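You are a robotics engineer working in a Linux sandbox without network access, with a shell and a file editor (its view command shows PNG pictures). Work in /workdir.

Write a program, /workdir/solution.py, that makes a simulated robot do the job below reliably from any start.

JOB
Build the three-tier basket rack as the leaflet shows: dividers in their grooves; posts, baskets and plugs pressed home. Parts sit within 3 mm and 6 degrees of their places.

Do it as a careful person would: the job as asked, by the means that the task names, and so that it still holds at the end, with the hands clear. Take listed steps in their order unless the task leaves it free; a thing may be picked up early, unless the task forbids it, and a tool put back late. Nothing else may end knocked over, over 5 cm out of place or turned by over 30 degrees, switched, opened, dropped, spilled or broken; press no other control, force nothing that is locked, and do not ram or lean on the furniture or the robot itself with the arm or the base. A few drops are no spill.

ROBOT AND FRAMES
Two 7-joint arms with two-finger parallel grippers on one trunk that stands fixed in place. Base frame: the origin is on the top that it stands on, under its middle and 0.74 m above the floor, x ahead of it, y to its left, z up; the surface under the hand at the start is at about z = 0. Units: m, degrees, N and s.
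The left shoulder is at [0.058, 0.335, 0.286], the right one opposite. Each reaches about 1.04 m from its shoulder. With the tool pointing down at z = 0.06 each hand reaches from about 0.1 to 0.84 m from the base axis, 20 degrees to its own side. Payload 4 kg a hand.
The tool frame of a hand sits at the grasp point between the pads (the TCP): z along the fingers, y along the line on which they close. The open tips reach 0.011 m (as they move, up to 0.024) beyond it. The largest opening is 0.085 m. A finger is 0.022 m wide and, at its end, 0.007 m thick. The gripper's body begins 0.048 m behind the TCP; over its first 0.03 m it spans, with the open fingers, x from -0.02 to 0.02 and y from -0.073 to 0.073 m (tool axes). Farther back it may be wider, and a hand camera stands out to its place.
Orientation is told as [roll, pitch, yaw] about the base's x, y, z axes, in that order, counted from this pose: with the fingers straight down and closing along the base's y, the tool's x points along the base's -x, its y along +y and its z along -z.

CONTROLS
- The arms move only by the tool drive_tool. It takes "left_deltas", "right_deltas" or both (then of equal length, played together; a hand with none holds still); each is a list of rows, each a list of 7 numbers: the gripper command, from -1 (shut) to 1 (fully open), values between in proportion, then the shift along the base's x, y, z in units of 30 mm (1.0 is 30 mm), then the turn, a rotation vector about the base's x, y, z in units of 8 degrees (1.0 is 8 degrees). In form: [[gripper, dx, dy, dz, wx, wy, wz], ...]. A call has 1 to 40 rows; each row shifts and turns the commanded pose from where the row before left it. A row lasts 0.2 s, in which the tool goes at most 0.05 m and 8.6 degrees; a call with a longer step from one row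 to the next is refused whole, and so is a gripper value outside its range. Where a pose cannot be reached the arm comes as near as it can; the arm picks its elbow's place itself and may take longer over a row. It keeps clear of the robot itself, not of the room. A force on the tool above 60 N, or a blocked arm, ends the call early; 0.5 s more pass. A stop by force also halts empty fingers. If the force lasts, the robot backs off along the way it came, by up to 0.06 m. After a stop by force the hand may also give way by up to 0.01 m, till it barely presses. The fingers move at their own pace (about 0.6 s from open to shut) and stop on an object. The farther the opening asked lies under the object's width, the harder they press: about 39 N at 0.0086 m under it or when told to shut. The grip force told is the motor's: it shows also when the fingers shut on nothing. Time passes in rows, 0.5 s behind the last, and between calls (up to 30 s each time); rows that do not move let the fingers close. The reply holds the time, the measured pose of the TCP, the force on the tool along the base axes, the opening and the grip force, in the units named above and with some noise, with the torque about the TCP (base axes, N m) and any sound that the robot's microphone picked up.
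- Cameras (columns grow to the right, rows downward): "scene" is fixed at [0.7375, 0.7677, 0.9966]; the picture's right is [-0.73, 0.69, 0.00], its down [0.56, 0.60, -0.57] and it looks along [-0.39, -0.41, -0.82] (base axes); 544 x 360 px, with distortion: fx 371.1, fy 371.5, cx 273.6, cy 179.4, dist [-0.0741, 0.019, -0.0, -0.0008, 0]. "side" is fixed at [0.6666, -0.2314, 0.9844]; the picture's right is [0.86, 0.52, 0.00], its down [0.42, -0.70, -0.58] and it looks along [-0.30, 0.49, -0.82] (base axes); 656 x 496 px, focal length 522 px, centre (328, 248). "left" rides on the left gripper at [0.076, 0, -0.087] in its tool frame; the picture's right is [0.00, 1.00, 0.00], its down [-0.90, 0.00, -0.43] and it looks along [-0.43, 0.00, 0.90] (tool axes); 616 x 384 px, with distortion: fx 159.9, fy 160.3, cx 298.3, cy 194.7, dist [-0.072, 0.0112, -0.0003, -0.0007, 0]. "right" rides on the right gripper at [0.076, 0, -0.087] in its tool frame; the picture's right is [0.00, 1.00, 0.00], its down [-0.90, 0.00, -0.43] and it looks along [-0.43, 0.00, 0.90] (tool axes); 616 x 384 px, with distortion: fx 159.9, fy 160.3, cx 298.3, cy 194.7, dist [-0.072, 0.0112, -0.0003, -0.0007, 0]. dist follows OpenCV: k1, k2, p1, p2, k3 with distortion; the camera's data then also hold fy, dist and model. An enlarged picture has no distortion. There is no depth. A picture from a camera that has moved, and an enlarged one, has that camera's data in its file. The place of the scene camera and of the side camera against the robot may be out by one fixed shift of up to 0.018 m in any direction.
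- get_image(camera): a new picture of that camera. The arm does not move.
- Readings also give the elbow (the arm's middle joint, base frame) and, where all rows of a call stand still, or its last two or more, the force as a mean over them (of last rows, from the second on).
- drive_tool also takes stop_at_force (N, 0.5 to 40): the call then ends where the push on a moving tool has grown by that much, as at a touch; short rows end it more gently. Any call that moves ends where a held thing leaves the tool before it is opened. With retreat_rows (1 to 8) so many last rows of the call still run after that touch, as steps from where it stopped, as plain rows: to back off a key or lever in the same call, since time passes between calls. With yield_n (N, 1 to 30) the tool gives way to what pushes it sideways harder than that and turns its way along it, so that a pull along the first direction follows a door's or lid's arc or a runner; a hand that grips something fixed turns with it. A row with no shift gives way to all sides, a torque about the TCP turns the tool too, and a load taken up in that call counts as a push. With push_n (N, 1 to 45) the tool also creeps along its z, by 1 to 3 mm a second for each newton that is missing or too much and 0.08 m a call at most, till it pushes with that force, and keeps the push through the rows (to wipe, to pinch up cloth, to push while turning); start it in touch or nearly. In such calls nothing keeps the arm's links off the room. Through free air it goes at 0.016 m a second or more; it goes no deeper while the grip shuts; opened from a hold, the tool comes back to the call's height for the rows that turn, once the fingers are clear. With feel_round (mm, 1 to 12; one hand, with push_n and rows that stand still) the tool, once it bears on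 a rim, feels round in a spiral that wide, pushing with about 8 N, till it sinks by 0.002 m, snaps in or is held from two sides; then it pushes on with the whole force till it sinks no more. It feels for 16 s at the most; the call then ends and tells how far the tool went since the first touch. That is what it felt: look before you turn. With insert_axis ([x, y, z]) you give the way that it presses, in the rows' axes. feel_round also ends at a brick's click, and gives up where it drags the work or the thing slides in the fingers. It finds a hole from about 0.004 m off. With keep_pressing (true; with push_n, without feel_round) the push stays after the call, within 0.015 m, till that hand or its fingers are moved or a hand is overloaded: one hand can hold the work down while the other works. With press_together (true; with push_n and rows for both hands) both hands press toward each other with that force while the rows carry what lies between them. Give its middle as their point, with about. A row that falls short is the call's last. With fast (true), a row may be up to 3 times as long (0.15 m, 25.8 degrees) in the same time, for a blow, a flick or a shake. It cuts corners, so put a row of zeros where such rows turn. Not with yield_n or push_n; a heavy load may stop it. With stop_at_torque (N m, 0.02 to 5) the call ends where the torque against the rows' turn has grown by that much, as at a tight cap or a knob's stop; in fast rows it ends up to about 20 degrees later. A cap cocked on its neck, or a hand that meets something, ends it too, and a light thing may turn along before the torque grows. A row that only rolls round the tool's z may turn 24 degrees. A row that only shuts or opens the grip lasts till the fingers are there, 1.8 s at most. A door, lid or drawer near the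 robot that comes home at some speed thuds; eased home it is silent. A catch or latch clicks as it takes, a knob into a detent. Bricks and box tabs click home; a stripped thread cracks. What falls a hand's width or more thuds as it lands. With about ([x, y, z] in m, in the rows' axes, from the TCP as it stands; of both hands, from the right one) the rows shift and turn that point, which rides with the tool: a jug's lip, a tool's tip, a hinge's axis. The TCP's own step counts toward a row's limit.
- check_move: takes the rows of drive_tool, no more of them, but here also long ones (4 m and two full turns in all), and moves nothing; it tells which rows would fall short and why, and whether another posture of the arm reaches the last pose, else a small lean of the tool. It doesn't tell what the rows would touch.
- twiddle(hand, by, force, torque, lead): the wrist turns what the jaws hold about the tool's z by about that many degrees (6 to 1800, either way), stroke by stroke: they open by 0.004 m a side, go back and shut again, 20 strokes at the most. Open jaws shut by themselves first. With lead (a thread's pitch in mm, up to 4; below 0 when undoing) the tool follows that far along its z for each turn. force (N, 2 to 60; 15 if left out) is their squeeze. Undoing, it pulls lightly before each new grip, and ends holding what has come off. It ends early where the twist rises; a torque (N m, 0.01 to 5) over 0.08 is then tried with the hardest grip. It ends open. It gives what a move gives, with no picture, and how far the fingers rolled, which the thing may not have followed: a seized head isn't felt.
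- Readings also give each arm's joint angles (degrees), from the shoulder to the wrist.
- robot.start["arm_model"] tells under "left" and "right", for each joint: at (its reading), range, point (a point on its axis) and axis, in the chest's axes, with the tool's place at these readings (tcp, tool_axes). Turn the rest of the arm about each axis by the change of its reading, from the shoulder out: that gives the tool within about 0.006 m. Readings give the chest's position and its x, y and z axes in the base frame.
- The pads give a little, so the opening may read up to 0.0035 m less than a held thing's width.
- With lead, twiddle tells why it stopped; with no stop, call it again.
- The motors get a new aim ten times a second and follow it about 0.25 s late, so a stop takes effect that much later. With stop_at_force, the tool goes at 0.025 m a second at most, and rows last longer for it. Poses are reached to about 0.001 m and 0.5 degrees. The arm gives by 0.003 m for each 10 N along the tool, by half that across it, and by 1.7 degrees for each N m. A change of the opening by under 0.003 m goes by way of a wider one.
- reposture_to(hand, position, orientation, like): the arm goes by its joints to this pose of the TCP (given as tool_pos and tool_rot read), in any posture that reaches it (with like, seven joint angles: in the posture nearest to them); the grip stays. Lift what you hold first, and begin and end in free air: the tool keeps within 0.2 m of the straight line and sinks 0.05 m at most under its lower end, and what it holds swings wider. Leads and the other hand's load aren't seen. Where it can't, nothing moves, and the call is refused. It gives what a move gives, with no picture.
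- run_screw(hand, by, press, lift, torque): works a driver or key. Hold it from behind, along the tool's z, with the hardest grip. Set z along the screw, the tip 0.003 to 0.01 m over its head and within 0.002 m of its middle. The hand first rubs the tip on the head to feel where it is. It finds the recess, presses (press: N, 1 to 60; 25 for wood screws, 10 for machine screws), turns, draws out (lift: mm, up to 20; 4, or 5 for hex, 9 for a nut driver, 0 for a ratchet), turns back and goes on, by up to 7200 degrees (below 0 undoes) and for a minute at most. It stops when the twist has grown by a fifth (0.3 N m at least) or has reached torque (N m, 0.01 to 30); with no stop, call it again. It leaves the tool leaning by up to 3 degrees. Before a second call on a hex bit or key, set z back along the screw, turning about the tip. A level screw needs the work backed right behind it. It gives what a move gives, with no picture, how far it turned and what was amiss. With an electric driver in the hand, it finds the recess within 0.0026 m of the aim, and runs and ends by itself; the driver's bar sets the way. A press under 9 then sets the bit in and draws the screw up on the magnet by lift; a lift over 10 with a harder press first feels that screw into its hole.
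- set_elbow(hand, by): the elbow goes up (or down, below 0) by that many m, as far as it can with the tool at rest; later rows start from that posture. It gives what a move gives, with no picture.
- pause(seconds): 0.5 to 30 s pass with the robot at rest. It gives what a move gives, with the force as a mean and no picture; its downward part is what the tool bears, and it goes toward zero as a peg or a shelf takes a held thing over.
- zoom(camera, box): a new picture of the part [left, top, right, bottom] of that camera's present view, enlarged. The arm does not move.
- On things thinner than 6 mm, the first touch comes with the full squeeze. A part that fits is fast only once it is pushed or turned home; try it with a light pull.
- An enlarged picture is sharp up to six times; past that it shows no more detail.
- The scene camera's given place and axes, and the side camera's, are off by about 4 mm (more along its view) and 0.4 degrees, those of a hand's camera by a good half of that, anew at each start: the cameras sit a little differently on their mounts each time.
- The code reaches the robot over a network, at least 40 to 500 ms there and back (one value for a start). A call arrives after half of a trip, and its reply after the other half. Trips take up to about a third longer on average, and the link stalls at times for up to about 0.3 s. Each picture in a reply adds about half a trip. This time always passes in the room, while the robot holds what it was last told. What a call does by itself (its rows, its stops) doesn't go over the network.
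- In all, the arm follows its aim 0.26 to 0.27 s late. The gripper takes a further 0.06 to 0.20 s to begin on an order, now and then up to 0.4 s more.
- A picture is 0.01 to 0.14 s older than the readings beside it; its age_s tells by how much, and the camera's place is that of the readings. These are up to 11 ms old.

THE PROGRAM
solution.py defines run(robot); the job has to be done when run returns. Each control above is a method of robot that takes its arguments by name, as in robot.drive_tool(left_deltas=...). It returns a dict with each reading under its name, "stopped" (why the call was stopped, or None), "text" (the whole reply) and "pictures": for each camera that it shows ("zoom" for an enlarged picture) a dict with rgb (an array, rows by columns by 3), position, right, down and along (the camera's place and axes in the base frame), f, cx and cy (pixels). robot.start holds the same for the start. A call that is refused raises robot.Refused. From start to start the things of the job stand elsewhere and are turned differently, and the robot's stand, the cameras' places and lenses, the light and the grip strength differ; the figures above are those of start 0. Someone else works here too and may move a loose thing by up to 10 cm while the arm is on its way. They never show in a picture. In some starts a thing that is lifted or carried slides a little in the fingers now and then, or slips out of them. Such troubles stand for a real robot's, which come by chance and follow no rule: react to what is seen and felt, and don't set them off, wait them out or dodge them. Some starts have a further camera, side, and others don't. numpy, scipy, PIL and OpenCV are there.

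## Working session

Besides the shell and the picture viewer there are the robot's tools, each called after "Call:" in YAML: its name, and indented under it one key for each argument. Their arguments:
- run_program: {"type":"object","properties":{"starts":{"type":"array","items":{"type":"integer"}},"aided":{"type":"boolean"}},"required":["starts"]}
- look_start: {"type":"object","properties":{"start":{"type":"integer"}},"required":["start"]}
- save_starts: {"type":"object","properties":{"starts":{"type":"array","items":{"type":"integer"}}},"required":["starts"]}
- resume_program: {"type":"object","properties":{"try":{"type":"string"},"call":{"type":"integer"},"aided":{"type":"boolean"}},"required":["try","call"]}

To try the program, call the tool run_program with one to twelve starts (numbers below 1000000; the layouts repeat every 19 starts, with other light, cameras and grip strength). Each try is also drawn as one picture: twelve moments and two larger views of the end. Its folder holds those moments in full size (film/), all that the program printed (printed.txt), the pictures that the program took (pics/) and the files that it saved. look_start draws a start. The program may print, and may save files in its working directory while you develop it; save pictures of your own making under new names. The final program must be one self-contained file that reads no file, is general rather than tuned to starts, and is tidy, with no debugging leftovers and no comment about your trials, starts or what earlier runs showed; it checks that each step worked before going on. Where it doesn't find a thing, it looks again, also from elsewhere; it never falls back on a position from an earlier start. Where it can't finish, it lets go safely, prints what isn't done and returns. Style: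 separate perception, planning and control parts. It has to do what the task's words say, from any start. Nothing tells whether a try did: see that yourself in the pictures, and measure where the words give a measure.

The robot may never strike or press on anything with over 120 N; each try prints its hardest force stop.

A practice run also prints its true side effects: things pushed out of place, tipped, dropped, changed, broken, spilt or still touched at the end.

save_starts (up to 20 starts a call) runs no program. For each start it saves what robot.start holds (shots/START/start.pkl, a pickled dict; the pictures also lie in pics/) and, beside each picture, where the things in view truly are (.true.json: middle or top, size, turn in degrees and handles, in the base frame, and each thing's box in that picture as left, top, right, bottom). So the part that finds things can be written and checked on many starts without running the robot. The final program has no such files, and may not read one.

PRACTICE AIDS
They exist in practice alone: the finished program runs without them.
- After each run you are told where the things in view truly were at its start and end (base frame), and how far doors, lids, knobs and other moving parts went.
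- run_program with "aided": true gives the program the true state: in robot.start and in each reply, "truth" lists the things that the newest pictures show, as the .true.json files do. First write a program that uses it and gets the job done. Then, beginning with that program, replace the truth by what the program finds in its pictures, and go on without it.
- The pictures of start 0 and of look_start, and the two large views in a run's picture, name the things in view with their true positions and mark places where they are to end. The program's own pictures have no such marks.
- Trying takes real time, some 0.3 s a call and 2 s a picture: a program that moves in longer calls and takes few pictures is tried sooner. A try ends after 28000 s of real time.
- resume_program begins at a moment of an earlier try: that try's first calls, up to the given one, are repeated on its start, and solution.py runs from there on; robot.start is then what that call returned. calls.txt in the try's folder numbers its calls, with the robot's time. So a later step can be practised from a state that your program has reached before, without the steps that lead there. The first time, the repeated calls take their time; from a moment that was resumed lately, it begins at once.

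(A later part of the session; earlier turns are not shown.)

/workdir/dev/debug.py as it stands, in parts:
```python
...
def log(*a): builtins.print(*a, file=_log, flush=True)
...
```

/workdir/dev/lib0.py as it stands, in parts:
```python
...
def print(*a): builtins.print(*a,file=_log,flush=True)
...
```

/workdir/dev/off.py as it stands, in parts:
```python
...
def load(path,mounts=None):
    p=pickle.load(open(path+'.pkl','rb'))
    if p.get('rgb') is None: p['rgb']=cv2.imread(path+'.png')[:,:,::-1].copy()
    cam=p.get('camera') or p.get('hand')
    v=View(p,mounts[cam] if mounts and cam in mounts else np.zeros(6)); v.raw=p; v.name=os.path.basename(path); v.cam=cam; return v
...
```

Call:
run_program:
  starts: [0,1,2,9,10,11]
  aided: true

```text
start 0: the program ran to its end; ended at 374 s after 208 calls; force stops 0; side effects: none; picture: runs/013_start0/film.png
truly, at the start (base frame, m): grey divider middle [0.385, 0.55, 0.037], turned 90.0 degrees; grey divider middle [0.385, 0.595, 0.037], turned 90.0 degrees; grey divider middle [0.385, 0.64, 0.037], turned 90.0 degrees; grey divider middle [0.385, 0.685, 0.037], turned 90.0 degrees; pink basket middle [0.192, -0.032, 0.036], turned 68.0 degrees; yellow basket middle [0.218, 0.605, 0.036], turned 90.0 degrees; short post middle [0.415, -0.105, 0.067], turned 90.0 degrees; short post middle [0.415, -0.059, 0.067], turned 90.0 degrees; short post middle [0.415, -0.013, 0.067], turned 90.0 degrees; short post middle [0.415, 0.033, 0.067], turned 90.0 degrees; short post middle [0.35, -0.105, 0.067], turned 90.0 degrees; short post middle [0.35, -0.059, 0.067], turned 90.0 degrees; short post middle [0.35, -0.013, 0.067], turned 90.0 degrees; short post middle [0.35, 0.033, 0.067], turned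 90.0 degrees; domed plug middle [0.343, 0.125, 0.024], turned -44.0 degrees; domed plug middle [0.484, 0.213, 0.012], turned 135.0 degrees
truly, at the end (base frame, m): grey divider middle [0.22, 0.26, 0.052], turned 90.0 degrees; grey divider middle [0.385, 0.595, 0.037], turned 90.0 degrees; grey divider middle [0.385, 0.64, 0.037], turned 90.0 degrees; grey divider middle [0.385, 0.685, 0.037], turned 90.0 degrees; pink basket middle [0.218, 0.3, 0.153], turned 90.0 degrees; yellow basket middle [0.218, 0.605, 0.036], turned 90.0 degrees; short post middle [0.415, -0.105, 0.067], turned 90.0 degrees; short post middle [0.415, -0.059, 0.067], turned 90.0 degrees; short post middle [0.415, -0.013, 0.067], turned 90.0 degrees; short post middle [0.415, 0.033, 0.067], turned 90.0 degrees; short post middle [0.284, 0.41, 0.113], turned -179.0 degrees; short post middle [0.152, 0.41, 0.113], turned 46.0 degrees; short post middle [0.284, 0.19, 0.113], turned 120.0 degrees; short post middle [0.152, 0.19, 0.113], turned 135.0 degrees; domed plug middle [0.29, 0.404, 0.188], turned -16.0 degrees; domed plug middle [0.284, 0.19, 0.178], turned 105.0 degrees

start 1: the program ran to its end; ended at 371 s after 209 calls; force stops 0; side effects: none; picture: runs/013_start1/film.png
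truly, at the start (base frame, m): grey divider middle [0.385, 0.55, 0.037], turned 90.0 degrees; grey divider middle [0.385, 0.595, 0.037], turned 90.0 degrees; grey divider middle [0.385, 0.64, 0.037], turned 90.0 degrees; grey divider middle [0.385, 0.685, 0.037], turned 90.0 degrees; pink basket middle [0.14, 0.013, 0.036], turned -89.0 degrees; yellow basket middle [0.219, 0.633, 0.036], turned -89.0 degrees; short post middle [0.415, -0.105, 0.067], turned 90.0 degrees; short post middle [0.415, -0.059, 0.067], turned 90.0 degrees; short post middle [0.415, -0.013, 0.067], turned 90.0 degrees; short post middle [0.415, 0.033, 0.067], turned 90.0 degrees; short post middle [0.35, -0.105, 0.067], turned 90.0 degrees; short post middle [0.35, -0.059, 0.067], turned 90.0 degrees; short post middle [0.35, -0.013, 0.067], turned 90.0 degrees; short post middle [0.35, 0.033, 0.067], turned 90.0 degrees; domed plug middle [0.35, -0.189, 0.012], turned 175.0 degrees; domed plug middle [0.417, 0.482, 0.024], turned -130.0 degrees
truly, at the end (base frame, m): grey divider middle [0.216, 0.259, 0.052], turned 90.0 degrees; grey divider middle [0.385, 0.595, 0.037], turned 90.0 degrees; grey divider middle [0.385, 0.64, 0.037], turned 90.0 degrees; grey divider middle [0.385, 0.685, 0.037], turned 90.0 degrees; pink basket middle [0.217, 0.299, 0.153], turned -90.0 degrees; yellow basket middle [0.219, 0.633, 0.036], turned -89.0 degrees; short post middle [0.415, -0.105, 0.067], turned 90.0 degrees; short post middle [0.415, -0.059, 0.067], turned 90.0 degrees; short post middle [0.415, -0.013, 0.067], turned 90.0 degrees; short post middle [0.415, 0.033, 0.067], turned 90.0 degrees; short post middle [0.151, 0.41, 0.113], turned 90.0 degrees; short post middle [0.283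, 0.409, 0.113], turned 74.0 degrees; short post middle [0.151, 0.189, 0.113], turned 149.0 degrees; short post middle [0.283, 0.189, 0.113], turned 89.0 degrees; domed plug middle [0.283, 0.409, 0.178], turned -64.0 degrees; domed plug middle [0.283, 0.189, 0.178], turned 140.0 degrees

start 2: the program ran to its end; ended at 369 s after 203 calls; force stops 0; side effects: none; picture: runs/013_start2/film.png
truly, at the start (base frame, m): grey divider middle [0.385, 0.55, 0.037], turned 90.0 degrees; grey divider middle [0.385, 0.595, 0.037], turned 90.0 degrees; grey divider middle [0.385, 0.64, 0.037], turned 90.0 degrees; grey divider middle [0.385, 0.685, 0.037], turned 90.0 degrees; pink basket middle [0.181, -0.038, 0.036], turned -108.0 degrees; yellow basket middle [0.218, 0.605, 0.036], turned 90.0 degrees; short post middle [0.415, -0.105, 0.067], turned 90.0 degrees; short post middle [0.415, -0.059, 0.067], turned 90.0 degrees; short post middle [0.415, -0.013, 0.067], turned 90.0 degrees; short post middle [0.415, 0.033, 0.067], turned 90.0 degrees; short post middle [0.35, -0.105, 0.067], turned 90.0 degrees; short post middle [0.35, -0.059, 0.067], turned 90.0 degrees; short post middle [0.35, -0.013, 0.067], turned 90.0 degrees; short post middle [0.35, 0.033, 0.067], turned 90.0 degrees; domed plug middle [0.323, 0.308, 0.024], turned 180.0 degrees; domed plug middle [0.251, 0.13, 0.024], turned 95.0 degrees
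truly, at the end (base frame, m): grey divider middle [0.22, 0.261, 0.052], turned 89.0 degrees; grey divider middle [0.385, 0.595, 0.037], turned 90.0 degrees; grey divider middle [0.385, 0.64, 0.037], turned 90.0 degrees; grey divider middle [0.385, 0.685, 0.037], turned 90.0 degrees; pink basket middle [0.206, 0.007, 0.036], turned -107.0 degrees; yellow basket middle [0.218, 0.605, 0.036], turned 90.0 degrees; short post middle [0.415, -0.105, 0.067], turned 90.0 degrees; short post middle [0.415, -0.059, 0.067], turned 90.0 degrees; short post middle [0.415, -0.013, 0.067], turned 90.0 degrees; short post middle [0.415, 0.033, 0.067], turned 90.0 degrees; short post middle [0.153, 0.411, 0.113], turned -30.0 degrees; short post middle [0.284, 0.41, 0.113], turned 104.0 degrees; short post middle [0.152, 0.191, 0.113], turned 133.0 degrees; short post middle [0.284, 0.19, 0.113], turned 90.0 degrees; domed plug middle [0.285, 0.189, 0.176], turned -166.0 degrees; domed plug middle [0.251, 0.13, 0.024], turned 95.0 degrees

start 9: the program ran to its end; ended at 427 s after 209 calls; force stops 0; side effects: none; picture: runs/013_start9/film.png
truly, at the start (base frame, m): grey divider middle [0.385, 0.55, 0.037], turned 90.0 degrees; grey divider middle [0.385, 0.595, 0.037], turned 90.0 degrees; grey divider middle [0.385, 0.64, 0.037], turned 90.0 degrees; grey divider middle [0.385, 0.685, 0.037], turned 90.0 degrees; pink basket middle [0.229, -0.046, 0.036], turned 95.0 degrees; yellow basket middle [0.218, 0.605, 0.036], turned 90.0 degrees; short post middle [0.415, -0.105, 0.067], turned 90.0 degrees; short post middle [0.415, -0.059, 0.067], turned 90.0 degrees; short post middle [0.415, -0.013, 0.067], turned 90.0 degrees; short post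 middle [0.415, 0.033, 0.067], turned 90.0 degrees; short post middle [0.35, -0.105, 0.067], turned 90.0 degrees; short post middle [0.35, -0.059, 0.067], turned 90.0 degrees; short post middle [0.35, -0.013, 0.067], turned 90.0 degrees; short post middle [0.35, 0.033, 0.067], turned 90.0 degrees; domed plug middle [0.49, 0.437, 0.012], turned -103.0 degrees; domed plug middle [0.368, 0.35, 0.024], turned -33.0 degrees
truly, at the end (base frame, m): grey divider middle [0.219, 0.259, 0.052], turned 90.0 degrees; grey divider middle [0.385, 0.595, 0.037], turned 90.0 degrees; grey divider middle [0.385, 0.64, 0.037], turned 90.0 degrees; grey divider middle [0.385, 0.685, 0.037], turned 90.0 degrees; pink basket middle [0.235, 0.297, 0.156], turned 93.0 degrees; yellow basket middle [0.218, 0.605, 0.036], turned 90.0 degrees; short post middle [0.415, -0.105, 0.067], turned 90.0 degrees; short post middle [0.415, -0.059, 0.067], turned 90.0 degrees; short post middle [0.415, -0.013, 0.067], turned 90.0 degrees; short post middle [0.415, 0.033, 0.067], turned 90.0 degrees; short post middle [0.153, 0.41, 0.113], turned -30.0 degrees; short post middle [0.287, 0.409, 0.113], turned 112.0 degrees; short post middle [0.153, 0.189, 0.113], turned 134.0 degrees; short post middle [0.286, 0.187, 0.113], turned 91.0 degrees; domed plug middle [0.295, 0.198, 0.186], turned -145.0 degrees; domed plug middle [0.284, 0.411, 0.199], turned -45.0 degrees

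start 10: the program ran to its end; ended at 382 s after 197 calls; force stops 0; side effects: none; picture: runs/013_start10/film.png
truly, at the start (base frame, m): grey divider middle [0.385, 0.55, 0.037], turned 90.0 degrees; grey divider middle [0.385, 0.595, 0.037], turned 90.0 degrees; grey divider middle [0.385, 0.64, 0.037], turned 90.0 degrees; grey divider middle [0.385, 0.685, 0.037], turned 90.0 degrees; pink basket middle [0.192, 0.0, 0.036], turned 117.0 degrees; yellow basket middle [0.218, 0.605, 0.036], turned 90.0 degrees; short post middle [0.415, -0.105, 0.067], turned 90.0 degrees; short post middle [0.415, -0.059, 0.067], turned 90.0 degrees; short post middle [0.415, -0.013, 0.067], turned 90.0 degrees; short post middle [0.415, 0.033, 0.067], turned 90.0 degrees; short post middle [0.35, -0.105, 0.067], turned 90.0 degrees; short post middle [0.35, -0.059, 0.067], turned 90.0 degrees; short post middle [0.35, -0.013, 0.067], turned 90.0 degrees; short post middle [0.35, 0.033, 0.067], turned 90.0 degrees; domed plug middle [0.438, 0.108, 0.024], turned -152.0 degrees; domed plug middle [0.452, 0.317, 0.024], turned -158.0 degrees
truly, at the end (base frame, m): grey divider middle [0.217, 0.26, 0.052], turned 90.0 degrees; grey divider middle [0.385, 0.595, 0.037], turned 90.0 degrees; grey divider middle [0.385, 0.64, 0.037], turned 90.0 degrees; grey divider middle [0.385, 0.685, 0.037], turned 90.0 degrees; pink basket middle [0.217, 0.3, 0.153], turned 90.0 degrees; yellow basket middle [0.218, 0.605, 0.036], turned 90.0 degrees; short post middle [0.415, -0.105, 0.067], turned 90.0 degrees; short post middle [0.415, -0.059, 0.067], turned 90.0 degrees; short post middle [0.415, -0.013, 0.067], turned 90.0 degrees; short post middle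 [0.415, 0.033, 0.067], turned 90.0 degrees; short post middle [0.151, 0.41, 0.113], turned 90.0 degrees; short post middle [0.283, 0.41, 0.113], turned 164.0 degrees; short post middle [0.152, 0.19, 0.113], turned 134.0 degrees; short post middle [0.284, 0.19, 0.113], turned 119.0 degrees; domed plug middle [0.283, 0.411, 0.178], turned -138.0 degrees; domed plug middle [0.284, 0.19, 0.178], turned -159.0 degrees

start 11: the program ran to its end; ended at 173 s after 86 calls; force stops 0; side effects: none; picture: runs/013_start11/film.png
truly, at the start (base frame, m): grey divider middle [0.385, 0.55, 0.037], turned 90.0 degrees; grey divider middle [0.385, 0.595, 0.037], turned 90.0 degrees; grey divider middle [0.385, 0.64, 0.037], turned 90.0 degrees; grey divider middle [0.385, 0.685, 0.037], turned 90.0 degrees; pink basket middle [0.189, 0.021, 0.036], turned -115.0 degrees; yellow basket middle [0.218, 0.605, 0.036], turned 90.0 degrees; short post middle [0.415, -0.105, 0.067], turned 90.0 degrees; short post middle [0.415, -0.059, 0.067], turned 90.0 degrees; short post middle [0.415, -0.013, 0.067], turned 90.0 degrees; short post middle [0.415, 0.033, 0.067], turned 90.0 degrees; short post middle [0.35, -0.105, 0.067], turned 90.0 degrees; short post middle [0.35, -0.059, 0.067], turned 90.0 degrees; short post middle [0.35, -0.013, 0.067], turned 90.0 degrees; short post middle [0.35, 0.033, 0.067], turned 90.0 degrees; domed plug middle [0.439, 0.108, 0.024], turned 0.0 degrees; domed plug middle [0.452, -0.053, 0.024], turned 4.0 degrees
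truly, at the end (base frame, m): grey divider middle [0.217, 0.261, 0.052], turned 90.0 degrees; grey divider middle [0.385, 0.595, 0.037], turned 90.0 degrees; grey divider middle [0.385, 0.64, 0.037], turned 90.0 degrees; grey divider middle [0.385, 0.685, 0.037], turned 90.0 degrees; pink basket middle [0.189, 0.021, 0.036], turned -115.0 degrees; yellow basket middle [0.218, 0.605, 0.036], turned 90.0 degrees; short post middle [0.415, -0.105, 0.067], turned 90.0 degrees; short post middle [0.415, -0.059, 0.067], turned 90.0 degrees; short post middle [0.415, -0.013, 0.067], turned 90.0 degrees; short post middle [0.415, 0.033, 0.067], turned 90.0 degrees; short post middle [0.35, -0.105, 0.067], turned 90.0 degrees; short post middle [0.345, 0.097, 0.02], turned 34.0 degrees; short post middle [0.151, 0.191, 0.113], turned 134.0 degrees; short post middle [0.284, 0.191, 0.113], turned 119.0 degrees; domed plug middle [0.439, 0.108, 0.024], turned 0.0 degrees; domed plug middle [0.452, -0.053, 0.024], turned 4.0 degrees
```

```bash
cd /workdir && for n in 0 1 2 9 10 11; do echo "== $n"; grep -v "^#" runs/013_start$n/log.txt | grep -v "calib\|^blue\|^pink\|^yellow" | grep -i "MOVED\|Trouble\|Error\|thud\|slip\|left the" | cut -c1-170; done; echo; grep -n "PLAN post" -A22 runs/013_start11/log.txt | tail -52 | cut -c1-190
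```

```text
== 0
== 1
== 2
      >> stopped in row 3 (left hand): the held thing left the tool; the commanded pose is now the measured one
== 9
== 10
== 11
      >> heard: thud
      >> stopped (left hand): the held thing left the tool; the commanded pose is now the measured one
    raise Trouble(f"the {self.hand} arm was stopped: {reply['stopped']}")
<run_path>.Trouble: the left arm was stopped: stopped (left hand): the held thing left the tool; the commanded pose is now the measured one

85-#59 t=125.7 l drive g=-1.00 d=[  0.   0. -24.] n=6 {'stop_at_force': 4} -> [0.2829, 0.1909, 0.1494] [0.0, 0.0, 149.8] F[0.0, 0.0, -0.4] T[-0.02, 0.01, 0.03] w=0.0164 STOP:stopped in row 6
86-   above seat mm [0.  0.2 4.4]
87-#60 t=127.6 l drive g=-1.00 d=[0. 0. 0.] n=6 {'push_n': 14, 'insert_axis': [-0.0, -0.0, -1.0]} -> [0.2829, 0.1909, 0.1431] [-0.1, 0.2, 149.8] F[-0.4, 1.0, 13.5] T[0.07, 0.07, 0.03] w=0.01
88-      >> heard: snap
89-   above seat mm [-0.1  0.2 -1.9]
--
94:=== PLAN post [ 0.35  -0.013  0.119] -> [0.1509 0.1909 0.1658] left 0.72
95-#64 t=133.2 l drive g=-0.27 d=[0. 0. 0.] n=1 {} -> [0.2818, 0.1911, 0.2089] [-0.1, 0.1, 149.7] F[-0.6, 0.5, -0.1] T[-0.01, -0.01, -0.01] w=0.0312 
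96-#65 t=136.2 l repos err=[ 0.1  0.  -0.3] dq=2.1 -> [0.3501, -0.013, 0.1697] [0.3, -18.0, 74.8] F[0.0, -0.3, -0.3] T[0.0, 0.0, 0.0] w=0.0312 
97-#66 zoom {'camera': 'left', 'box': [225, 134, 360, 218]} hover_post
98-#67 t=140.7 l drive g=-0.27 d=[  0.   0. -72.] n=18 {'stop_at_force': 6} -> [0.3497, -0.0127, 0.0978] [0.3, -18.0, 74.9] F[0.8, -0.1, 0.2] T[0.01, 0.0, 0.0] w=0.0312 
99-#68 t=142.0 l drive g=-1.00 d=[0. 0. 0.] n=1 {} -> [0.3503, -0.0137, 0.0982] [0.2, -17.9, 74.9] F[-0.2, 0.5, 0.6] T[0.02, 0.0, 0.0] w=0.0165 
100-#69 t=144.5 l drive g=-1.00 d=[ 0.  0. 72.] n=9 {} -> [0.3499, -0.0127, 0.17] [0.2, -17.9, 74.9] F[0.0, 0.9, -0.3] T[-0.03, -0.01, -0.03] w=0.0165 
101-#70 t=147.4 l repos err=[-0.  -0.2 -0.2] dq=1.2 -> [0.1509, 0.1907, 0.2166] [-0.3, -18.0, 120.0] F[0.1, -0.4, -0.1] T[-0.01, -0.01, -0.01] w=0.0165 
102-#71 zoom {'camera': 'left', 'box': [166, 105, 324, 203]} recv
103-      TRUE short post [0.15, 0.191, 0.185] yaw 135.0 tilt 0
104-  RECV blue (86, '[217.4 301.9  71.2] [-0.06  0.01 89.89]')
105-  EXPECT post [151.  190.8 185.1] [ -0.29  -0.   119.91]
106-#72 zoom {'camera': 'left', 'box': [236, 153, 360, 231]} held_post
107-#73 t=149.5 l repos err=[-0.2  0.4  0.1] dq=0.4 -> [0.151, 0.1925, 0.1632] [-0.3, -18.1, 119.9] F[0.4, 1.2, 0.8] T[-0.01, 0.0, -0.04] w=0.0165 
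108-#74 t=151.2 l drive g=-1.00 d=[  0.   0. -24.] n=6 {'stop_at_force': 4} -> [0.1518, 0.1911, 0.1496] [-0.2, -18.0, 119.9] F[0.8, -0.4, 0.3] T[0.03, 0.05, -0.03] w=0.0165 STOP:stopped in r
109-   above seat mm [ 0.6 -1.   6.5]
110-#75 t=153.2 l drive g=-1.00 d=[0. 0. 0.] n=6 {'push_n': 14, 'insert_axis': [-0.0, -0.0, -1.0]} -> [0.1515, 0.1912, 0.1437] [-0.2, -17.9, 119.9] F[-0.1, -0.2, 13.1] T[-0.08, -0.05, 0.01] 
111-      >> heard: snap
112-   above seat mm [ 0.3 -0.9  0.6]
113-#76 t=154.7 l drive g=-0.27 d=[0. 0. 0.] n=1 {} -> [0.1515, 0.1911, 0.1437] [-0.2, -18.0, 119.9] F[-0.7, -0.4, 0.1] T[0.02, 0.04, -0.01] w=0.0312 
114-#77 t=156.5 l drive g=-0.27 d=[ 0.  0. 72.] n=6 {} -> [0.1507, 0.1929, 0.2116] [-0.2, -17.9, 120.0] F[0.7, -0.1, -0.6] T[0.04, -0.02, -0.01] w=0.0312 
115-#78 zoom {'camera': 'left', 'box': [228, 129, 368, 216]} after_post
116-      TRUE short post [0.151, 0.191, 0.113] yaw 134.0 tilt 0
117:=== PLAN post [ 0.35  -0.059  0.119] -> [0.2836 0.4118 0.1642] left 0.0
118-#79 t=158.7 l drive g=-0.27 d=[0. 0. 0.] n=1 {} -> [0.1506, 0.1929, 0.2114] [-0.2, -18.0, 119.9] F[-0.4, -0.4, 0.2] T[-0.03, 0.02, -0.03] w=0.0312 
119-#80 t=161.2 l repos err=[ 0.   0.  -0.7] dq=1.8 -> [0.35, -0.059, 0.1693] [-0.1, -0.1, 119.9] F[0.5, 0.0, 0.1] T[0.0, -0.02, -0.03] w=0.0312 
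120-#81 zoom {'camera': 'left', 'box': [228, 150, 371, 239]} hover_post
121-#82 t=165.8 l drive g=-0.27 d=[  0.   0. -72.] n=18 {'stop_at_force': 6} -> [0.35, -0.0593, 0.0977] [-0.1, -0.1, 119.9] F[-0.7, -0.5, -0.2] T[-0.02, 0.02, -0.02] w=0.0312 
122-#83 t=166.8 l drive g=-1.00 d=[0. 0. 0.] n=1 {} -> [0.35, -0.0594, 0.0976] [-0.1, 0.0, 119.9] F[0.4, 0.7, -0.3] T[0.0, 0.0, -0.01] w=0.0161 
123-#84 t=169.3 l drive g=-1.00 d=[ 0.  0. 72.] n=9 {} -> [0.349, -0.0595, 0.1706] [-0.1, 0.0, 119.9] F[0.5, -1.0, 0.8] T[-0.01, -0.02, -0.01] w=0.0161 
124-#85 t=170.8 l repos err=[0.1 0.3 0.1] dq=0.3 -> [0.3491, -0.0594, 0.2208] [-0.1, 0.0, 119.9] F[-0.2, -0.8, -1.3] T[0.0, -0.01, -0.02] w=0.0161 
125-#86 t=173.2 l repos err=[  2.4 -18.5   0.5] dq=2.4 -> [0.4134, 0.2068, 0.2322] [0.1, 0.2, -177.5] F[0.2, -0.1, -0.7] T[0.0, 0.02, 0.01] w=0.0 STOP:stopped (left hand): the held thing lef
126-      >> heard: thud
127-      >> stopped (left hand): the held thing left the tool; the commanded pose is now the measured one
128-Traceback (most recent call last):
129-  File "solution.py", line 1097, in run
130-    for k in np.argsort(transform(B['blue'].pose, SOCKETS)[:, 1]): e.post(B['blue'], k)
131-                                                                   ~~~~~~^^^^^^^^^^^^^^
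132-  File "solution.py", line 1049, in post
133-    a, T = s.fetch(part, basket, [pose_of(SOCKETS[k] + (0, 0, TIER - SPIGOT))], [basket] + s.posts_below(basket))
134-           ~~~~~~~^^^^^^^^^^^^^^^^^^^^^^^^^^^^^^^^^^^^^^^^^^^^^^^^^^^^^^^^^^^^^^^^^^^^^^^^^^^^^^^^^^^^^^^^^^^^^^^
135-  File "solution.py", line 1020, in fetch
136-    a.travel(shifted(T.seat @ T.hold.pose, H * UP), T.seat_posture)
137-    ~~~~~~~~^^^^^^^^^^^^^^^^^^^^^^^^^^^^^^^^^^^^^^^^^^^^^^^^^^^^^^^
138-  File "solution.py", line 819, in travel
139-    self.settle_at(self.linkage.forward(stop)[0][0], stop)
```

```bash
cd /workdir && cat > dev/lg2 <<'E'
#!/usr/bin/env python
# compact log: dev/lg2 RUN FROMPATTERN [NLINES]
import sys,re
L=open(f'/workdir/runs/{sys.argv[1]}/log.txt').read().split('\n')
i=next(k for k,l in enumerate(L) if re.search(sys.argv[2],l)) if len(sys.argv)>2 else 0
n=int(sys.argv[3]) if len(sys.argv)>3 else 10**6
for l in L[i:i+n]:
    l=re.sub(r"\{'camera': '(.)\w+', 'box': [^}]*\}",r'\1',l); l=re.sub(r", 'insert_axis': \[-?0.0, -?0.0, -1.0\]",'',l); l=l.replace('stop_at_force','saf').replace("'",'').replace(' {}','')
    l=re.sub(r' T\[[^]]*\]','',l) if len(sys.argv)<5 else l
    l=re.sub(r'err=\[[^]]*\] dq=\S+ ','',l); l=re.sub(r' +',' ',l).replace(', ',','); l=re.sub(r'STOP:.*','STOP',l)
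    print(l[:200])
E
chmod +x dev/lg2; for n in 0 1 9 10; do echo "== $n"; dev/lg2 013_start$n "PLAN basket" | sed -n '1,/PLAN plug/p' | grep -v "zoom\|repos\|EXPECT\|^#.*drive g=[^ ]* d=\[[^]]*\] n=[0-9]* ->" | sed 's/^#\([0-9]*\) t=[0-9.]* . drive g=[^ ]* d=\[[^]]*\] n=[0-9]*/#\1/' | cut -c1-130 | awk '/PRESS/{c++} c<3' | sed 's/-> \[[^]]*\] \[[^]]*\]//' | tr '\n' '|' | sed 's/|=/\n=/g; s/| OFFSET/\n OFFSET/g; s/ *above seat mm//g; s/pink basket//g'; echo; done
```

```text
== 0
=== PLAN basket [ 0.1912 -0.0352 0.0568] -> [0.2189 0.299 0.1789] left 0.0| RECV pink (99,[192.3 -32.1 61.8] [ 0.03 0. 68.23])|#125 {saf: 6}  F[0.1,0.1,0.2] w=0.044 | TRUE  [0.193,-0.032,0.101] yaw 68.0 tilt 1| INHAND (81,[-0.2 1.6 0.8] [ 0.26 -0.18 0.24])| TRUE  [0.22,0.299,0.219] yaw 90.0 tilt 1| INHAND (67,[ 0.3 -0.6 -0.5] [ 0.1 0.07 -0.08])| TRUE  [0.218,0.3,0.178] yaw 90.0 tilt 0| INHAND (67,[0.3 0.3 0.3] [ 0.19 0.09 -0.09])
 OFFSET (0.004,0,0)|#135 {saf: 4}  F[0.8,0.1,-0.9] w=0.024 STOP| [ 3.7 -1.3 10.2]| TRUE  [0.222,0.298,0.163] yaw 90.0 tilt 0| INHAND (65,[-0.4 0.1 0.2] [ 0.15 -0.08 0.01])| [ 3.8 -0.9 10.4]
 OFFSET (0.003,0,0)|#139 {saf: 4}  F[-0.3,-0.2,0.6] w=0.024 STOP| [ 3.2 -0.6 10.3]| INHAND (57,[-0.1 -0.2 -0.4] [ 0. 0.06 -0.01])| [ 3.1 -0.5 9.9]
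 OFFSET (0.002,0,0)|#143 {saf: 4}  F[0.1,-0.8,-0.3] w=0.024 STOP| [0.7 0. 7.7]| TRUE  [0.219,0.299,0.161] yaw 90.0 tilt 0| INHAND (60,[0.6 0.1 0.1] [ 0.18 -0.04 0.08])| [ 0.8 -0.6 7.9]| TRUE  [0.219,0.299,0.154] yaw 90.0 tilt 0| AFTER [-0.2 0.2 0.5] [-0.09 -0.14 0.24]
=== PRESS [0.2189 0.299 0.1339] left|#150 {saf: 3}  F[-0.6,0.1,-0.2] w=0.0 STOP| >> heard: snap| above [-0.1 -0.3 0.8]|#151 {push_n: 10}  F[-1.0,-0.9,9.3] w=0.0 | above [ 0.2 -0.4 -0. ]|#152 {push_n: 20}  F[-2.8,0.1,21.7] w=0.0 | above [ 0.3 -0.4 -0.3]| AFTER [-0.5 0.6 -0.5] [ 0.04 -0.3 0.29]
=== PRESS [0.1535 0.4094 0.1789] left|#157 {saf: 3}  F[0.5,0.2,1.7] w=0.0 STOP| above [-0.3 0.5 0. ]|#158 {push_n: 14}  F[-2.1,-1.4,16.0] w=0.0 | above [-0.3 0.8 -0.2]|
== 1
=== PLAN basket [0.1384 0.0145 0.0607] -> [0.2207 0.2989 0.1787] left 0.0| RECV pink (98,[139.1 12.5 63. ] [ 0.09 0.01 91.51])|#129 {saf: 6}  F[0.1,-0.2,-0.2] w=0.0453 | TRUE  [0.14,0.012,0.099] yaw -88.0 tilt 0| INHAND (80,[ 0.8 0.2 -1.2] [-0.09 -0.02 0.17])| TRUE  [0.222,0.299,0.216] yaw -90.0 tilt 0| INHAND (81,[ 0.1 -0. 0. ] [ 0.3 0.11 -0.12])| TRUE  [0.221,0.3,0.177] yaw -90.0 tilt 0| INHAND (77,[ 0.2 -0.1 0.4] [ 0.3 -0.03 0.05])
 OFFSET (-0.004,0,0)|#139 {saf: 4}  F[1.4,0.7,0.7] w=0.0242 STOP| [-3.7 0.2 7.6]| TRUE  [0.218,0.3,0.158] yaw -90.0 tilt 2| INHAND (77,[ 0.6 -0.7 -1.1] [0.83 1.56 0.12])| [-4.4 -0.4 6.4]|#141 {push_n: 10}  F[0.1,0.7,4.3] w=0.0242 | [-4.3 -1. 2.3]| TRUE  [0.217,0.299,0.154] yaw -90.0 tilt 1| TRUE short post [0.284,0.409,0.113] yaw 74.0 tilt 0| TRUE short post [0.151,0.19,0.113] yaw 149.0 tilt 0| TRUE short post [0.283,0.189,0.113] yaw 89.0 tilt 0| INHAND (79,[-0.6 0.3 0.1] [-0.25 -0.31 -0.09])| [-4. -0.4 2.4]| AFTER [-0. -4.2 2.1] [-0.11 -0.17 -0.2 ]
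=== PRESS [0.2207 0.2989 0.1337] left|#148 {saf: 3}  F[-0.6,0.0,0.7] w=0.0001 STOP| >> heard: snap| above [-0.6 0.1 1.2]|#149 {push_n: 10}  F[-1.9,1.1,10.2] w=0.0001 | above [ 0.1 -0.4 0.1]|#150 {push_n: 20}  F[-3.2,1.4,19.0] w=0.0001 | above [ 0.2 -0.4 -0.1]| AFTER [ 0.3 -3.1 0.6] [ 0.02 -0.1 -0.24]
=== PRESS [0.1549 0.409 0.1787] left|#155 {saf: 3}  F[0.3,-0.2,1.2] w=0.0001 STOP| above [0.2 0.4 0.1]|#156 {push_n: 14}  F[-1.9,-0.8,15.4] w=0.0001 | above [ 0.3 0.6 -0.2]|
== 9
=== PLAN basket [ 0.2286 -0.0438 0.0585] -> [0.2212 0.2983 0.1797] left 0.0| RECV pink (104,[228.3 -46.2 64.2] [ 0.02 -0. 95.02])|#123 {saf: 6}  F[-0.5,0.0,-1.3] w=0.045 | TRUE  [0.229,-0.047,0.099] yaw 95.0 tilt 1| INHAND (81,[ 1.1 0.9 -1.7] [ 0.37 -0.14 -0.02])| TRUE  [0.222,0.298,0.214] yaw 90.0 tilt 1| INHAND (61,[-0.8 -0.9 -0.1] [ 0.07 0.12 -0.1 ])| TRUE  [0.222,0.298,0.176] yaw 90.0 tilt 0| INHAND (53,[-0.3 -0.1 -0.2] [ 0.14 -0.02 0.22])
 OFFSET (0,-0.003,0)|#133 {saf: 4}  F[0.4,-0.2,0.4] w=0.0246 STOP| [ 0.2 -3.3 11.9]| TRUE  [0.222,0.295,0.163] yaw 90.0 tilt 0| INHAND (53,[ 0.1 -0.1 0.1] [ 0.03 -0.21 -0. ])| [ 0.2 -3.4 11.9]
 OFFSET (0,-0.002,0)|#137 {saf: 4}  F[-0.4,-0.7,0.2] w=0.0246 STOP| [-0. -2. 12.1]| INHAND (48,[-0.3 0.3 -0.3] [-0.06 -0.03 0.03])| [ 0.2 -1.7 11.8]
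 OFFSET (0,0,0)|#141 {saf: 4}  F[0.3,0.4,1.3] w=0.0246 STOP| [-0.5 0.2 11.6]| TRUE  [0.221,0.298,0.163] yaw 90.0 tilt 0| INHAND (44,[ 0.1 -0.1 0.3] [ 0.46 0.05 -0.18])| [-0.6 0.2 11.9]|#144 {push_n: 10}  F[-1.5,0.2,10.6] w=0.0246 | [ 0.6 0.3 11.8]| INHAND (51,[ 0.2 -0.5 -0.1] [0.01 0.14 0.09])| [ 0.1 0.2 11.8]| AFTER [ 0.1 0. 11.4] [-0.8 0.3 -0.26]
=== PRESS [0.2212 0.2983 0.1347] left|#151 {saf: 3}  F[-0.4,0.1,0.5] w=0.0 STOP| above [-0.8 -0.6 8. ]|#152 {push_n: 10}  F[-1.0,0.8,10.0] w=0.0 | above [-0.4 -1. 7.7]|#153 {push_n: 20}  F[-2.4,0.2,18.8] w=0.0 | above [ 0.6 -1.2 7.6]| TRUE  [0.223,0.298,0.162] yaw 90.0 tilt 5| TRUE short post [0.154,0.189,0.113] yaw 134.0 tilt 0| TRUE short post [0.287,0.188,0.113] yaw 90.0 tilt 2| AFTER [ 1.9 3.2 10.9] [-3.64 2.12 -0.38]
=== PRESS [0.1555 0.4085 0.1797] left|#158 {saf: 3}  F[-1.1,-0.4,1.1] w=0.0 STOP| above [-0. -0.2 9.1]|#159 {push_n: 14}  F[-1.9,-0.8,15.6] w=0.0 | above [0.8 0.4 9. ]|
== 10
=== PLAN basket [0.1921 0.0047 0.0571] -> [0.2194 0.3003 0.178 ] left 0.0| RECV pink (90,[190.8 0.3 62.7] [ 0.02 0.02 116.92])|#122 {saf: 6}  F[-0.3,0.0,-0.1] w=0.0449 | TRUE  [0.192,0.0,0.101] yaw 117.0 tilt 0| INHAND (81,[-0.4 0.2 -1. ] [ 0.04 0.02 -0.02])| TRUE  [0.221,0.299,0.215] yaw 90.0 tilt 0| INHAND (78,[ 0.3 -0.4 -0.3] [0.13 0.07 0. ])| TRUE  [0.221,0.299,0.176] yaw 90.0 tilt 1| INHAND (75,[ 0.1 -0.1 0.2] [ 0.27 -0.02 0.01])
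 OFFSET (0,0,0)|#132 {saf: 4}  F[0.2,0.6,1.8] w=0.0243 STOP| [-0.6 -0.1 11.5]| TRUE  [0.22,0.299,0.163] yaw 90.0 tilt 0| INHAND (73,[-0.1 -0.2 -0.1] [-0.01 -0.08 -0. ])| [-0.7 -0.1 11.5]| TRUE  [0.219,0.3,0.154] yaw 90.0 tilt 0| AFTER [-0.9 -2.3 2.4] [ 0.03 -0.03 0.01]
=== PRESS [0.2194 0.3002 0.133 ] left|#140 {saf: 3}  F[0.8,-0.4,0.0] w=0.0 STOP| >> heard: snap| above [-0.4 0.1 1.6]|#141 {push_n: 10}  F[-2.3,1.2,9.5] w=0.0 | above [-0. -0.1 0.8]|#142 {push_n: 20}  F[-3.7,1.6,19.0] w=0.0 | above [ 0.1 -0.1 0.6]| AFTER [-0.9 -1.4 1.4] [-0. -0.14 0.05]
=== PRESS [0.1541 0.4107 0.178 ] left|#147 {saf: 3}  F[-0.1,-0.5,1.9] w=0.0 STOP| above [0.3 0.4 0.8]|#148 {push_n: 14}  F[-0.9,-0.5,15.1] w=0.0 | above [0.2 0.4 0.5]|
```

```bash
cd /workdir && for n in 9 10 1; do echo "== $n"; dev/lg2 013_start$n "CALIB" | sed -n '1,/PLAN basket/p' | grep  "CALIB\|PLAN\|TRUE\|RECV\|above\|heard\|push_n" | sed 's/^#\([0-9]*\) t=[0-9.]* . drive g=[^ ]* d=\[[^]]*\] n=[0-9]*/#\1/' | sed 's/-> \[[^]]*\] \[[^]]*\]//' | tr '\n' '|' | sed 's/|=/\n=/g; s/ *above seat mm//g; s/short post//g'; echo; done
```

```text
== 9
CALIB [217.9 299.5 74.5] [ 0. -0. 89.87] [array([-0.67,0.63,-2.64,0.27,0.15,0.24]),array([ 2.41,1.81,-3.2 ,0.16,0.08,-0.05])]
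=== PLAN divider [0.385 0.55 0.061] -> [0.2178 0.2595 0.0785] left 1.0| TRUE grey divider [0.385,0.551,0.097] yaw 90.0 tilt 0| TRUE grey divider [0.218,0.26,0.115] yaw 90.0 tilt 0| RECV blue (94,[218.7 299.7 75.3] [-0.05 -0.06 89.89])| [ 0.2 0.4 -3.9]| TRUE grey divider [0.219,0.26,0.052] yaw 90.0 tilt 0
=== PLAN post [0.35 0.033 0.119] -> [0.2844 0.1895 0.1683] left 0.0| TRUE  [0.35,0.033,0.138] yaw 90.0 tilt 0| TRUE  [0.285,0.19,0.187] yaw 90.0 tilt 0| RECV blue (24,[216.8 300.4 76. ] [-0.04 -0.05 89.78])| [ 0.4 -0.6 2.5]|#60 {push_n: 14}  F[0.1,1.2,13.2] w=0.0166 | >> heard: snap| [ 0.1 -0.6 -3.4]| TRUE  [0.283,0.19,0.113] yaw 90.0 tilt 0
=== PLAN post [ 0.35 -0.013 0.119] -> [0.1503 0.1906 0.1688] left 0.72| TRUE  [0.15,0.191,0.189] yaw 134.0 tilt 0| RECV blue (85,[218.2 300.6 73.8] [-0.04 -0.06 89.64])| [ 0.6 -0.2 3.4]|#75 {push_n: 14}  F[-0.4,1.0,11.0] w=0.0164 | >> heard: snap| [ 0.7 -0.6 -2.1]| TRUE  [0.152,0.19,0.113] yaw 134.0 tilt 0
=== PLAN post [ 0.35 -0.059 0.119] -> [0.2849 0.4101 0.167 ] left 0.0| TRUE  [0.285,0.411,0.187] yaw 104.0 tilt 0| RECV blue (93,[217.7 299.3 76. ] [-0. -0.06 89.73])| [0.4 0. 0.3]|#92 {push_n: 14}  F[-2.0,-0.2,13.8] w=0.0166 | >> heard: snap| [ 1.1 -0.1 -5. ]| TRUE  [0.285,0.409,0.113] yaw 104.0 tilt 0
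=== PLAN post [ 0.35 -0.105 0.119] -> [0.1522 0.4095 0.1691] left 1.28| TRUE  [0.152,0.41,0.188] yaw -30.0 tilt 0| RECV blue (82,[220.2 298.5 74.3] [-0.01 -0.04 89.6 ])| [-0.5 0.2 4.6]|#112 {push_n: 14}  F[-1.7,2.6,9.5] w=0.0164 | >> heard: snap| [-0.5 0.5 -2.5]| TRUE  [0.154,0.409,0.113] yaw -30.0 tilt 1| TRUE  [0.285,0.189,0.113] yaw 90.0 tilt 0| RECV blue (78,[221.2 298.4 74.7] [-0. -0.04 89.83])
=== PLAN basket [ 0.2286 -0.0438 0.0585] -> [0.2212 0.2983 0.1797] left 0.0|
== 10
CALIB [217.6 300.6 73.1] [ 0.01 -0. 89.88] [array([-1.32,2.02,-1.21,-0.02,-0.09,0.09]),array([ 3.4 ,3.46,-2.89,0.29,0.05,0.08])]
=== PLAN divider [0.385 0.55 0.061] -> [0.2175 0.2606 0.0771] left 1.0| TRUE grey divider [0.385,0.55,0.096] yaw 90.0 tilt 0| TRUE grey divider [0.217,0.261,0.112] yaw 90.0 tilt 0| RECV blue (100,[217.9 300.6 73.8] [-0.03 -0.03 89.93])| [-0.1 0.2 -1.9]| TRUE grey divider [0.218,0.261,0.052] yaw 90.0 tilt 0
=== PLAN post [0.35 0.033 0.119] -> [0.2837 0.1905 0.1668] left 0.0| TRUE  [0.351,0.033,0.139] yaw 90.0 tilt 0| TRUE  [0.284,0.191,0.187] yaw 119.0 tilt 0| RECV blue (59,[216.8 301.1 74.3] [-0.01 0.01 89.91])| [ 0.2 -0.1 3.2]|#60 {push_n: 14}  F[-1.1,0.3,13.9] w=0.0162 | >> heard: snap| [ 0.6 -0.2 -2.6]| TRUE grey divider [0.216,0.261,0.052] yaw 90.0 tilt 0| TRUE  [0.283,0.191,0.113] yaw 119.0 tilt 0
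=== PLAN post [ 0.35 -0.013 0.119] -> [0.1506 0.1912 0.1673] left 0.72| TRUE  [0.151,0.191,0.188] yaw 135.0 tilt 0| RECV blue (87,[216.9 301.9 72.4] [-0. -0.01 89.91])| [ 0.1 -0.5 4.9]|#75 {push_n: 14}  F[0.6,-0.4,15.7] w=0.0166 | >> heard: snap| [-0.1 -0.9 -1.2]| TRUE  [0.151,0.191,0.113] yaw 134.0 tilt 0
=== PLAN post [ 0.35 -0.059 0.119] -> [0.283 0.4117 0.1655] left 0.0| TRUE  [0.283,0.412,0.185] yaw 164.0 tilt 0| RECV blue (61,[215.8 300.6 74.7] [-0.01 -0.01 89.89])| [ 0.1 -0.2 2.6]|#92 {push_n: 14}  F[-1.2,-0.4,13.5] w=0.0164 | >> heard: snap| [ 0.9 -0. -3.2]| TRUE  [0.283,0.41,0.113] yaw 164.0 tilt 0
=== PLAN post [ 0.35 -0.105 0.119] -> [0.15 0.4107 0.1677] left 1.28| TRUE  [0.15,0.411,0.188] yaw 90.0 tilt 0| RECV blue (78,[218.3 300.1 72.6] [-0.01 0. 89.88])| [-0.4 -0.1 5.4]|#111 {push_n: 14}  F[-0.6,0.9,13.8] w=0.0163 | >> heard: snap| [ 0.3 0.6 -0.5]| TRUE  [0.153,0.411,0.113] yaw 90.0 tilt 0| TRUE  [0.285,0.41,0.113] yaw 164.0 tilt 0| RECV blue (75,[219.4 300.2 73. ] [-0.01 0.02 89.61])
=== PLAN basket [0.1921 0.0047 0.0571] -> [0.2194 0.3003 0.178 ] left 0.0|
== 1
CALIB [217.9 299.4 73.6] [ 0. 0. 89.99] [array([ 1.08,3.06,-5.47,-0.14,0.28,0.11]),array([ 3.08,-0.47,-0.35,0.15,-0.14,0.05])]
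=== PLAN divider [0.385 0.55 0.061] -> [0.2179 0.2594 0.0776] left 1.0| TRUE grey divider [0.385,0.551,0.097] yaw 90.0 tilt 0| TRUE grey divider [0.218,0.259,0.113] yaw 90.0 tilt 0| RECV blue (102,[218.2 299.9 74.2] [-0.04 -0.01 89.98])| [-0.5 -0.1 -1.8]| TRUE grey divider [0.217,0.26,0.052] yaw 90.0 tilt 0
=== PLAN post [0.35 0.033 0.119] -> [0.2841 0.1899 0.1672] left 0.0| TRUE  [0.35,0.032,0.139] yaw 89.0 tilt 0| TRUE  [0.284,0.19,0.188] yaw 90.0 tilt 0| RECV blue (24,[217.3 299.2 75. ] [-0.03 -0.01 90.03])| [ 0.7 -0.1 2.3]|#60 {push_n: 14}  F[-0.6,0.2,13.0] w=0.0165 | >> heard: snap| [ 1.3 0. -3.9]| TRUE  [0.285,0.189,0.113] yaw 89.0 tilt 0
=== PLAN post [ 0.35 -0.013 0.119] -> [0.1513 0.1892 0.168 ] right 0.0| TRUE  [0.152,0.189,0.187] yaw 150.0 tilt 0| RECV blue (89,[217.7 301.4 73.9] [-0.01 0.01 90.05])| [ 0.2 -1.1 4.6]|#78 {push_n: 14}  F[-1.2,-5.1,13.6] w=0.0163 | >> heard: snap| [ 0.4 0.1 -2.3]| TRUE  [0.153,0.191,0.113] yaw 150.0 tilt 0| TRUE  [0.285,0.191,0.113] yaw 89.0 tilt 0
=== PLAN post [ 0.35 -0.059 0.119] -> [0.2836 0.4115 0.1668] right 0.72| TRUE  [0.284,0.412,0.186] yaw 75.0 tilt 0| RECV blue (24,[218.7 300.4 73.8] [-0.01 0.01 90.08])| [-0.2 -0.1 4.3]|#96 {push_n: 14}  F[-1.5,-4.4,11.6] w=0.0168 | >> heard: snap| [ 0.5 1.1 -1.3]| TRUE  [0.285,0.412,0.113] yaw 75.0 tilt 1
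=== PLAN post [ 0.35 -0.105 0.119] -> [0.1525 0.4103 0.1668] left 1.28| TRUE  [0.152,0.41,0.186] yaw 90.0 tilt 0| RECV blue (80,[220.3 299.7 73.5] [-0. 0.01 89.98])| [-0.8 0.3 4.1]|#118 {push_n: 14}  F[-0.1,0.1,13.0] w=0.0163 | >> heard: snap| [-0.6 1. -1.6]| TRUE grey divider [0.219,0.26,0.052] yaw 89.0 tilt 0| TRUE  [0.153,0.41,0.113] yaw 90.0 tilt 0| TRUE  [0.286,0.41,0.113] yaw 74.0 tilt 1| RECV blue (77,[220.7 298.9 73.7] [ 0. 0.02 89.9 ])
=== PLAN basket [0.1384 0.0145 0.0607] -> [0.2207 0.2989 0.1787] left 0.0|
```

```bash
cd /workdir && python - <<'E'
import pickle,glob
for f in sorted(glob.glob('runs/013_start9/c*.pkl')):
    p=pickle.load(open(f,'rb')); print(f[-8:-4]+':'+p['tag'],end=' ')
E
dev/mm 3 0.8 runs/013_start9/c01{17,18,29,31,34,42,47,55}.png runs/013_start9/c0105.png
```

```text
0003:survey 0004:survey3 0005:survey 0006:survey3 0009:calib 0011:calib 0013:calib 0015:calib 0020:calib 0023:calib 0025:calib 0027:calib 0030:hover_divider 0034:lifted_divider 0037:recv 0038:held_divider 0040:observe 0045:after_divider 0046:observe_after 0050:hover_post 0054:lifted_post 0056:recv 0057:held_post 0063:after_post 0066:hover_post 0071:recv 0072:held_post 0078:after_post 0081:hover_post 0088:recv 0089:held_post 0095:after_post 0100:hover_post 0108:recv 0109:held_post 0115:after_post 0116:recv 0121:hover_basket 0126:lifted_basket 0129:held_basket 0131:near_basket 0134:touch_basket 0138:touch_basket 0142:touch_basket 0145:pushed_basket 0148:after_basket 0156:after_basket 0177:hover_plug 0179:down_plug 0182:lifted_plug 0185:recv 0186:held_plug 0192:after_plug 0195:hover_plug 0197:down_plug 0200:lifted_plug 0202:recv 0203:held_plug 0209:after_plug 
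```

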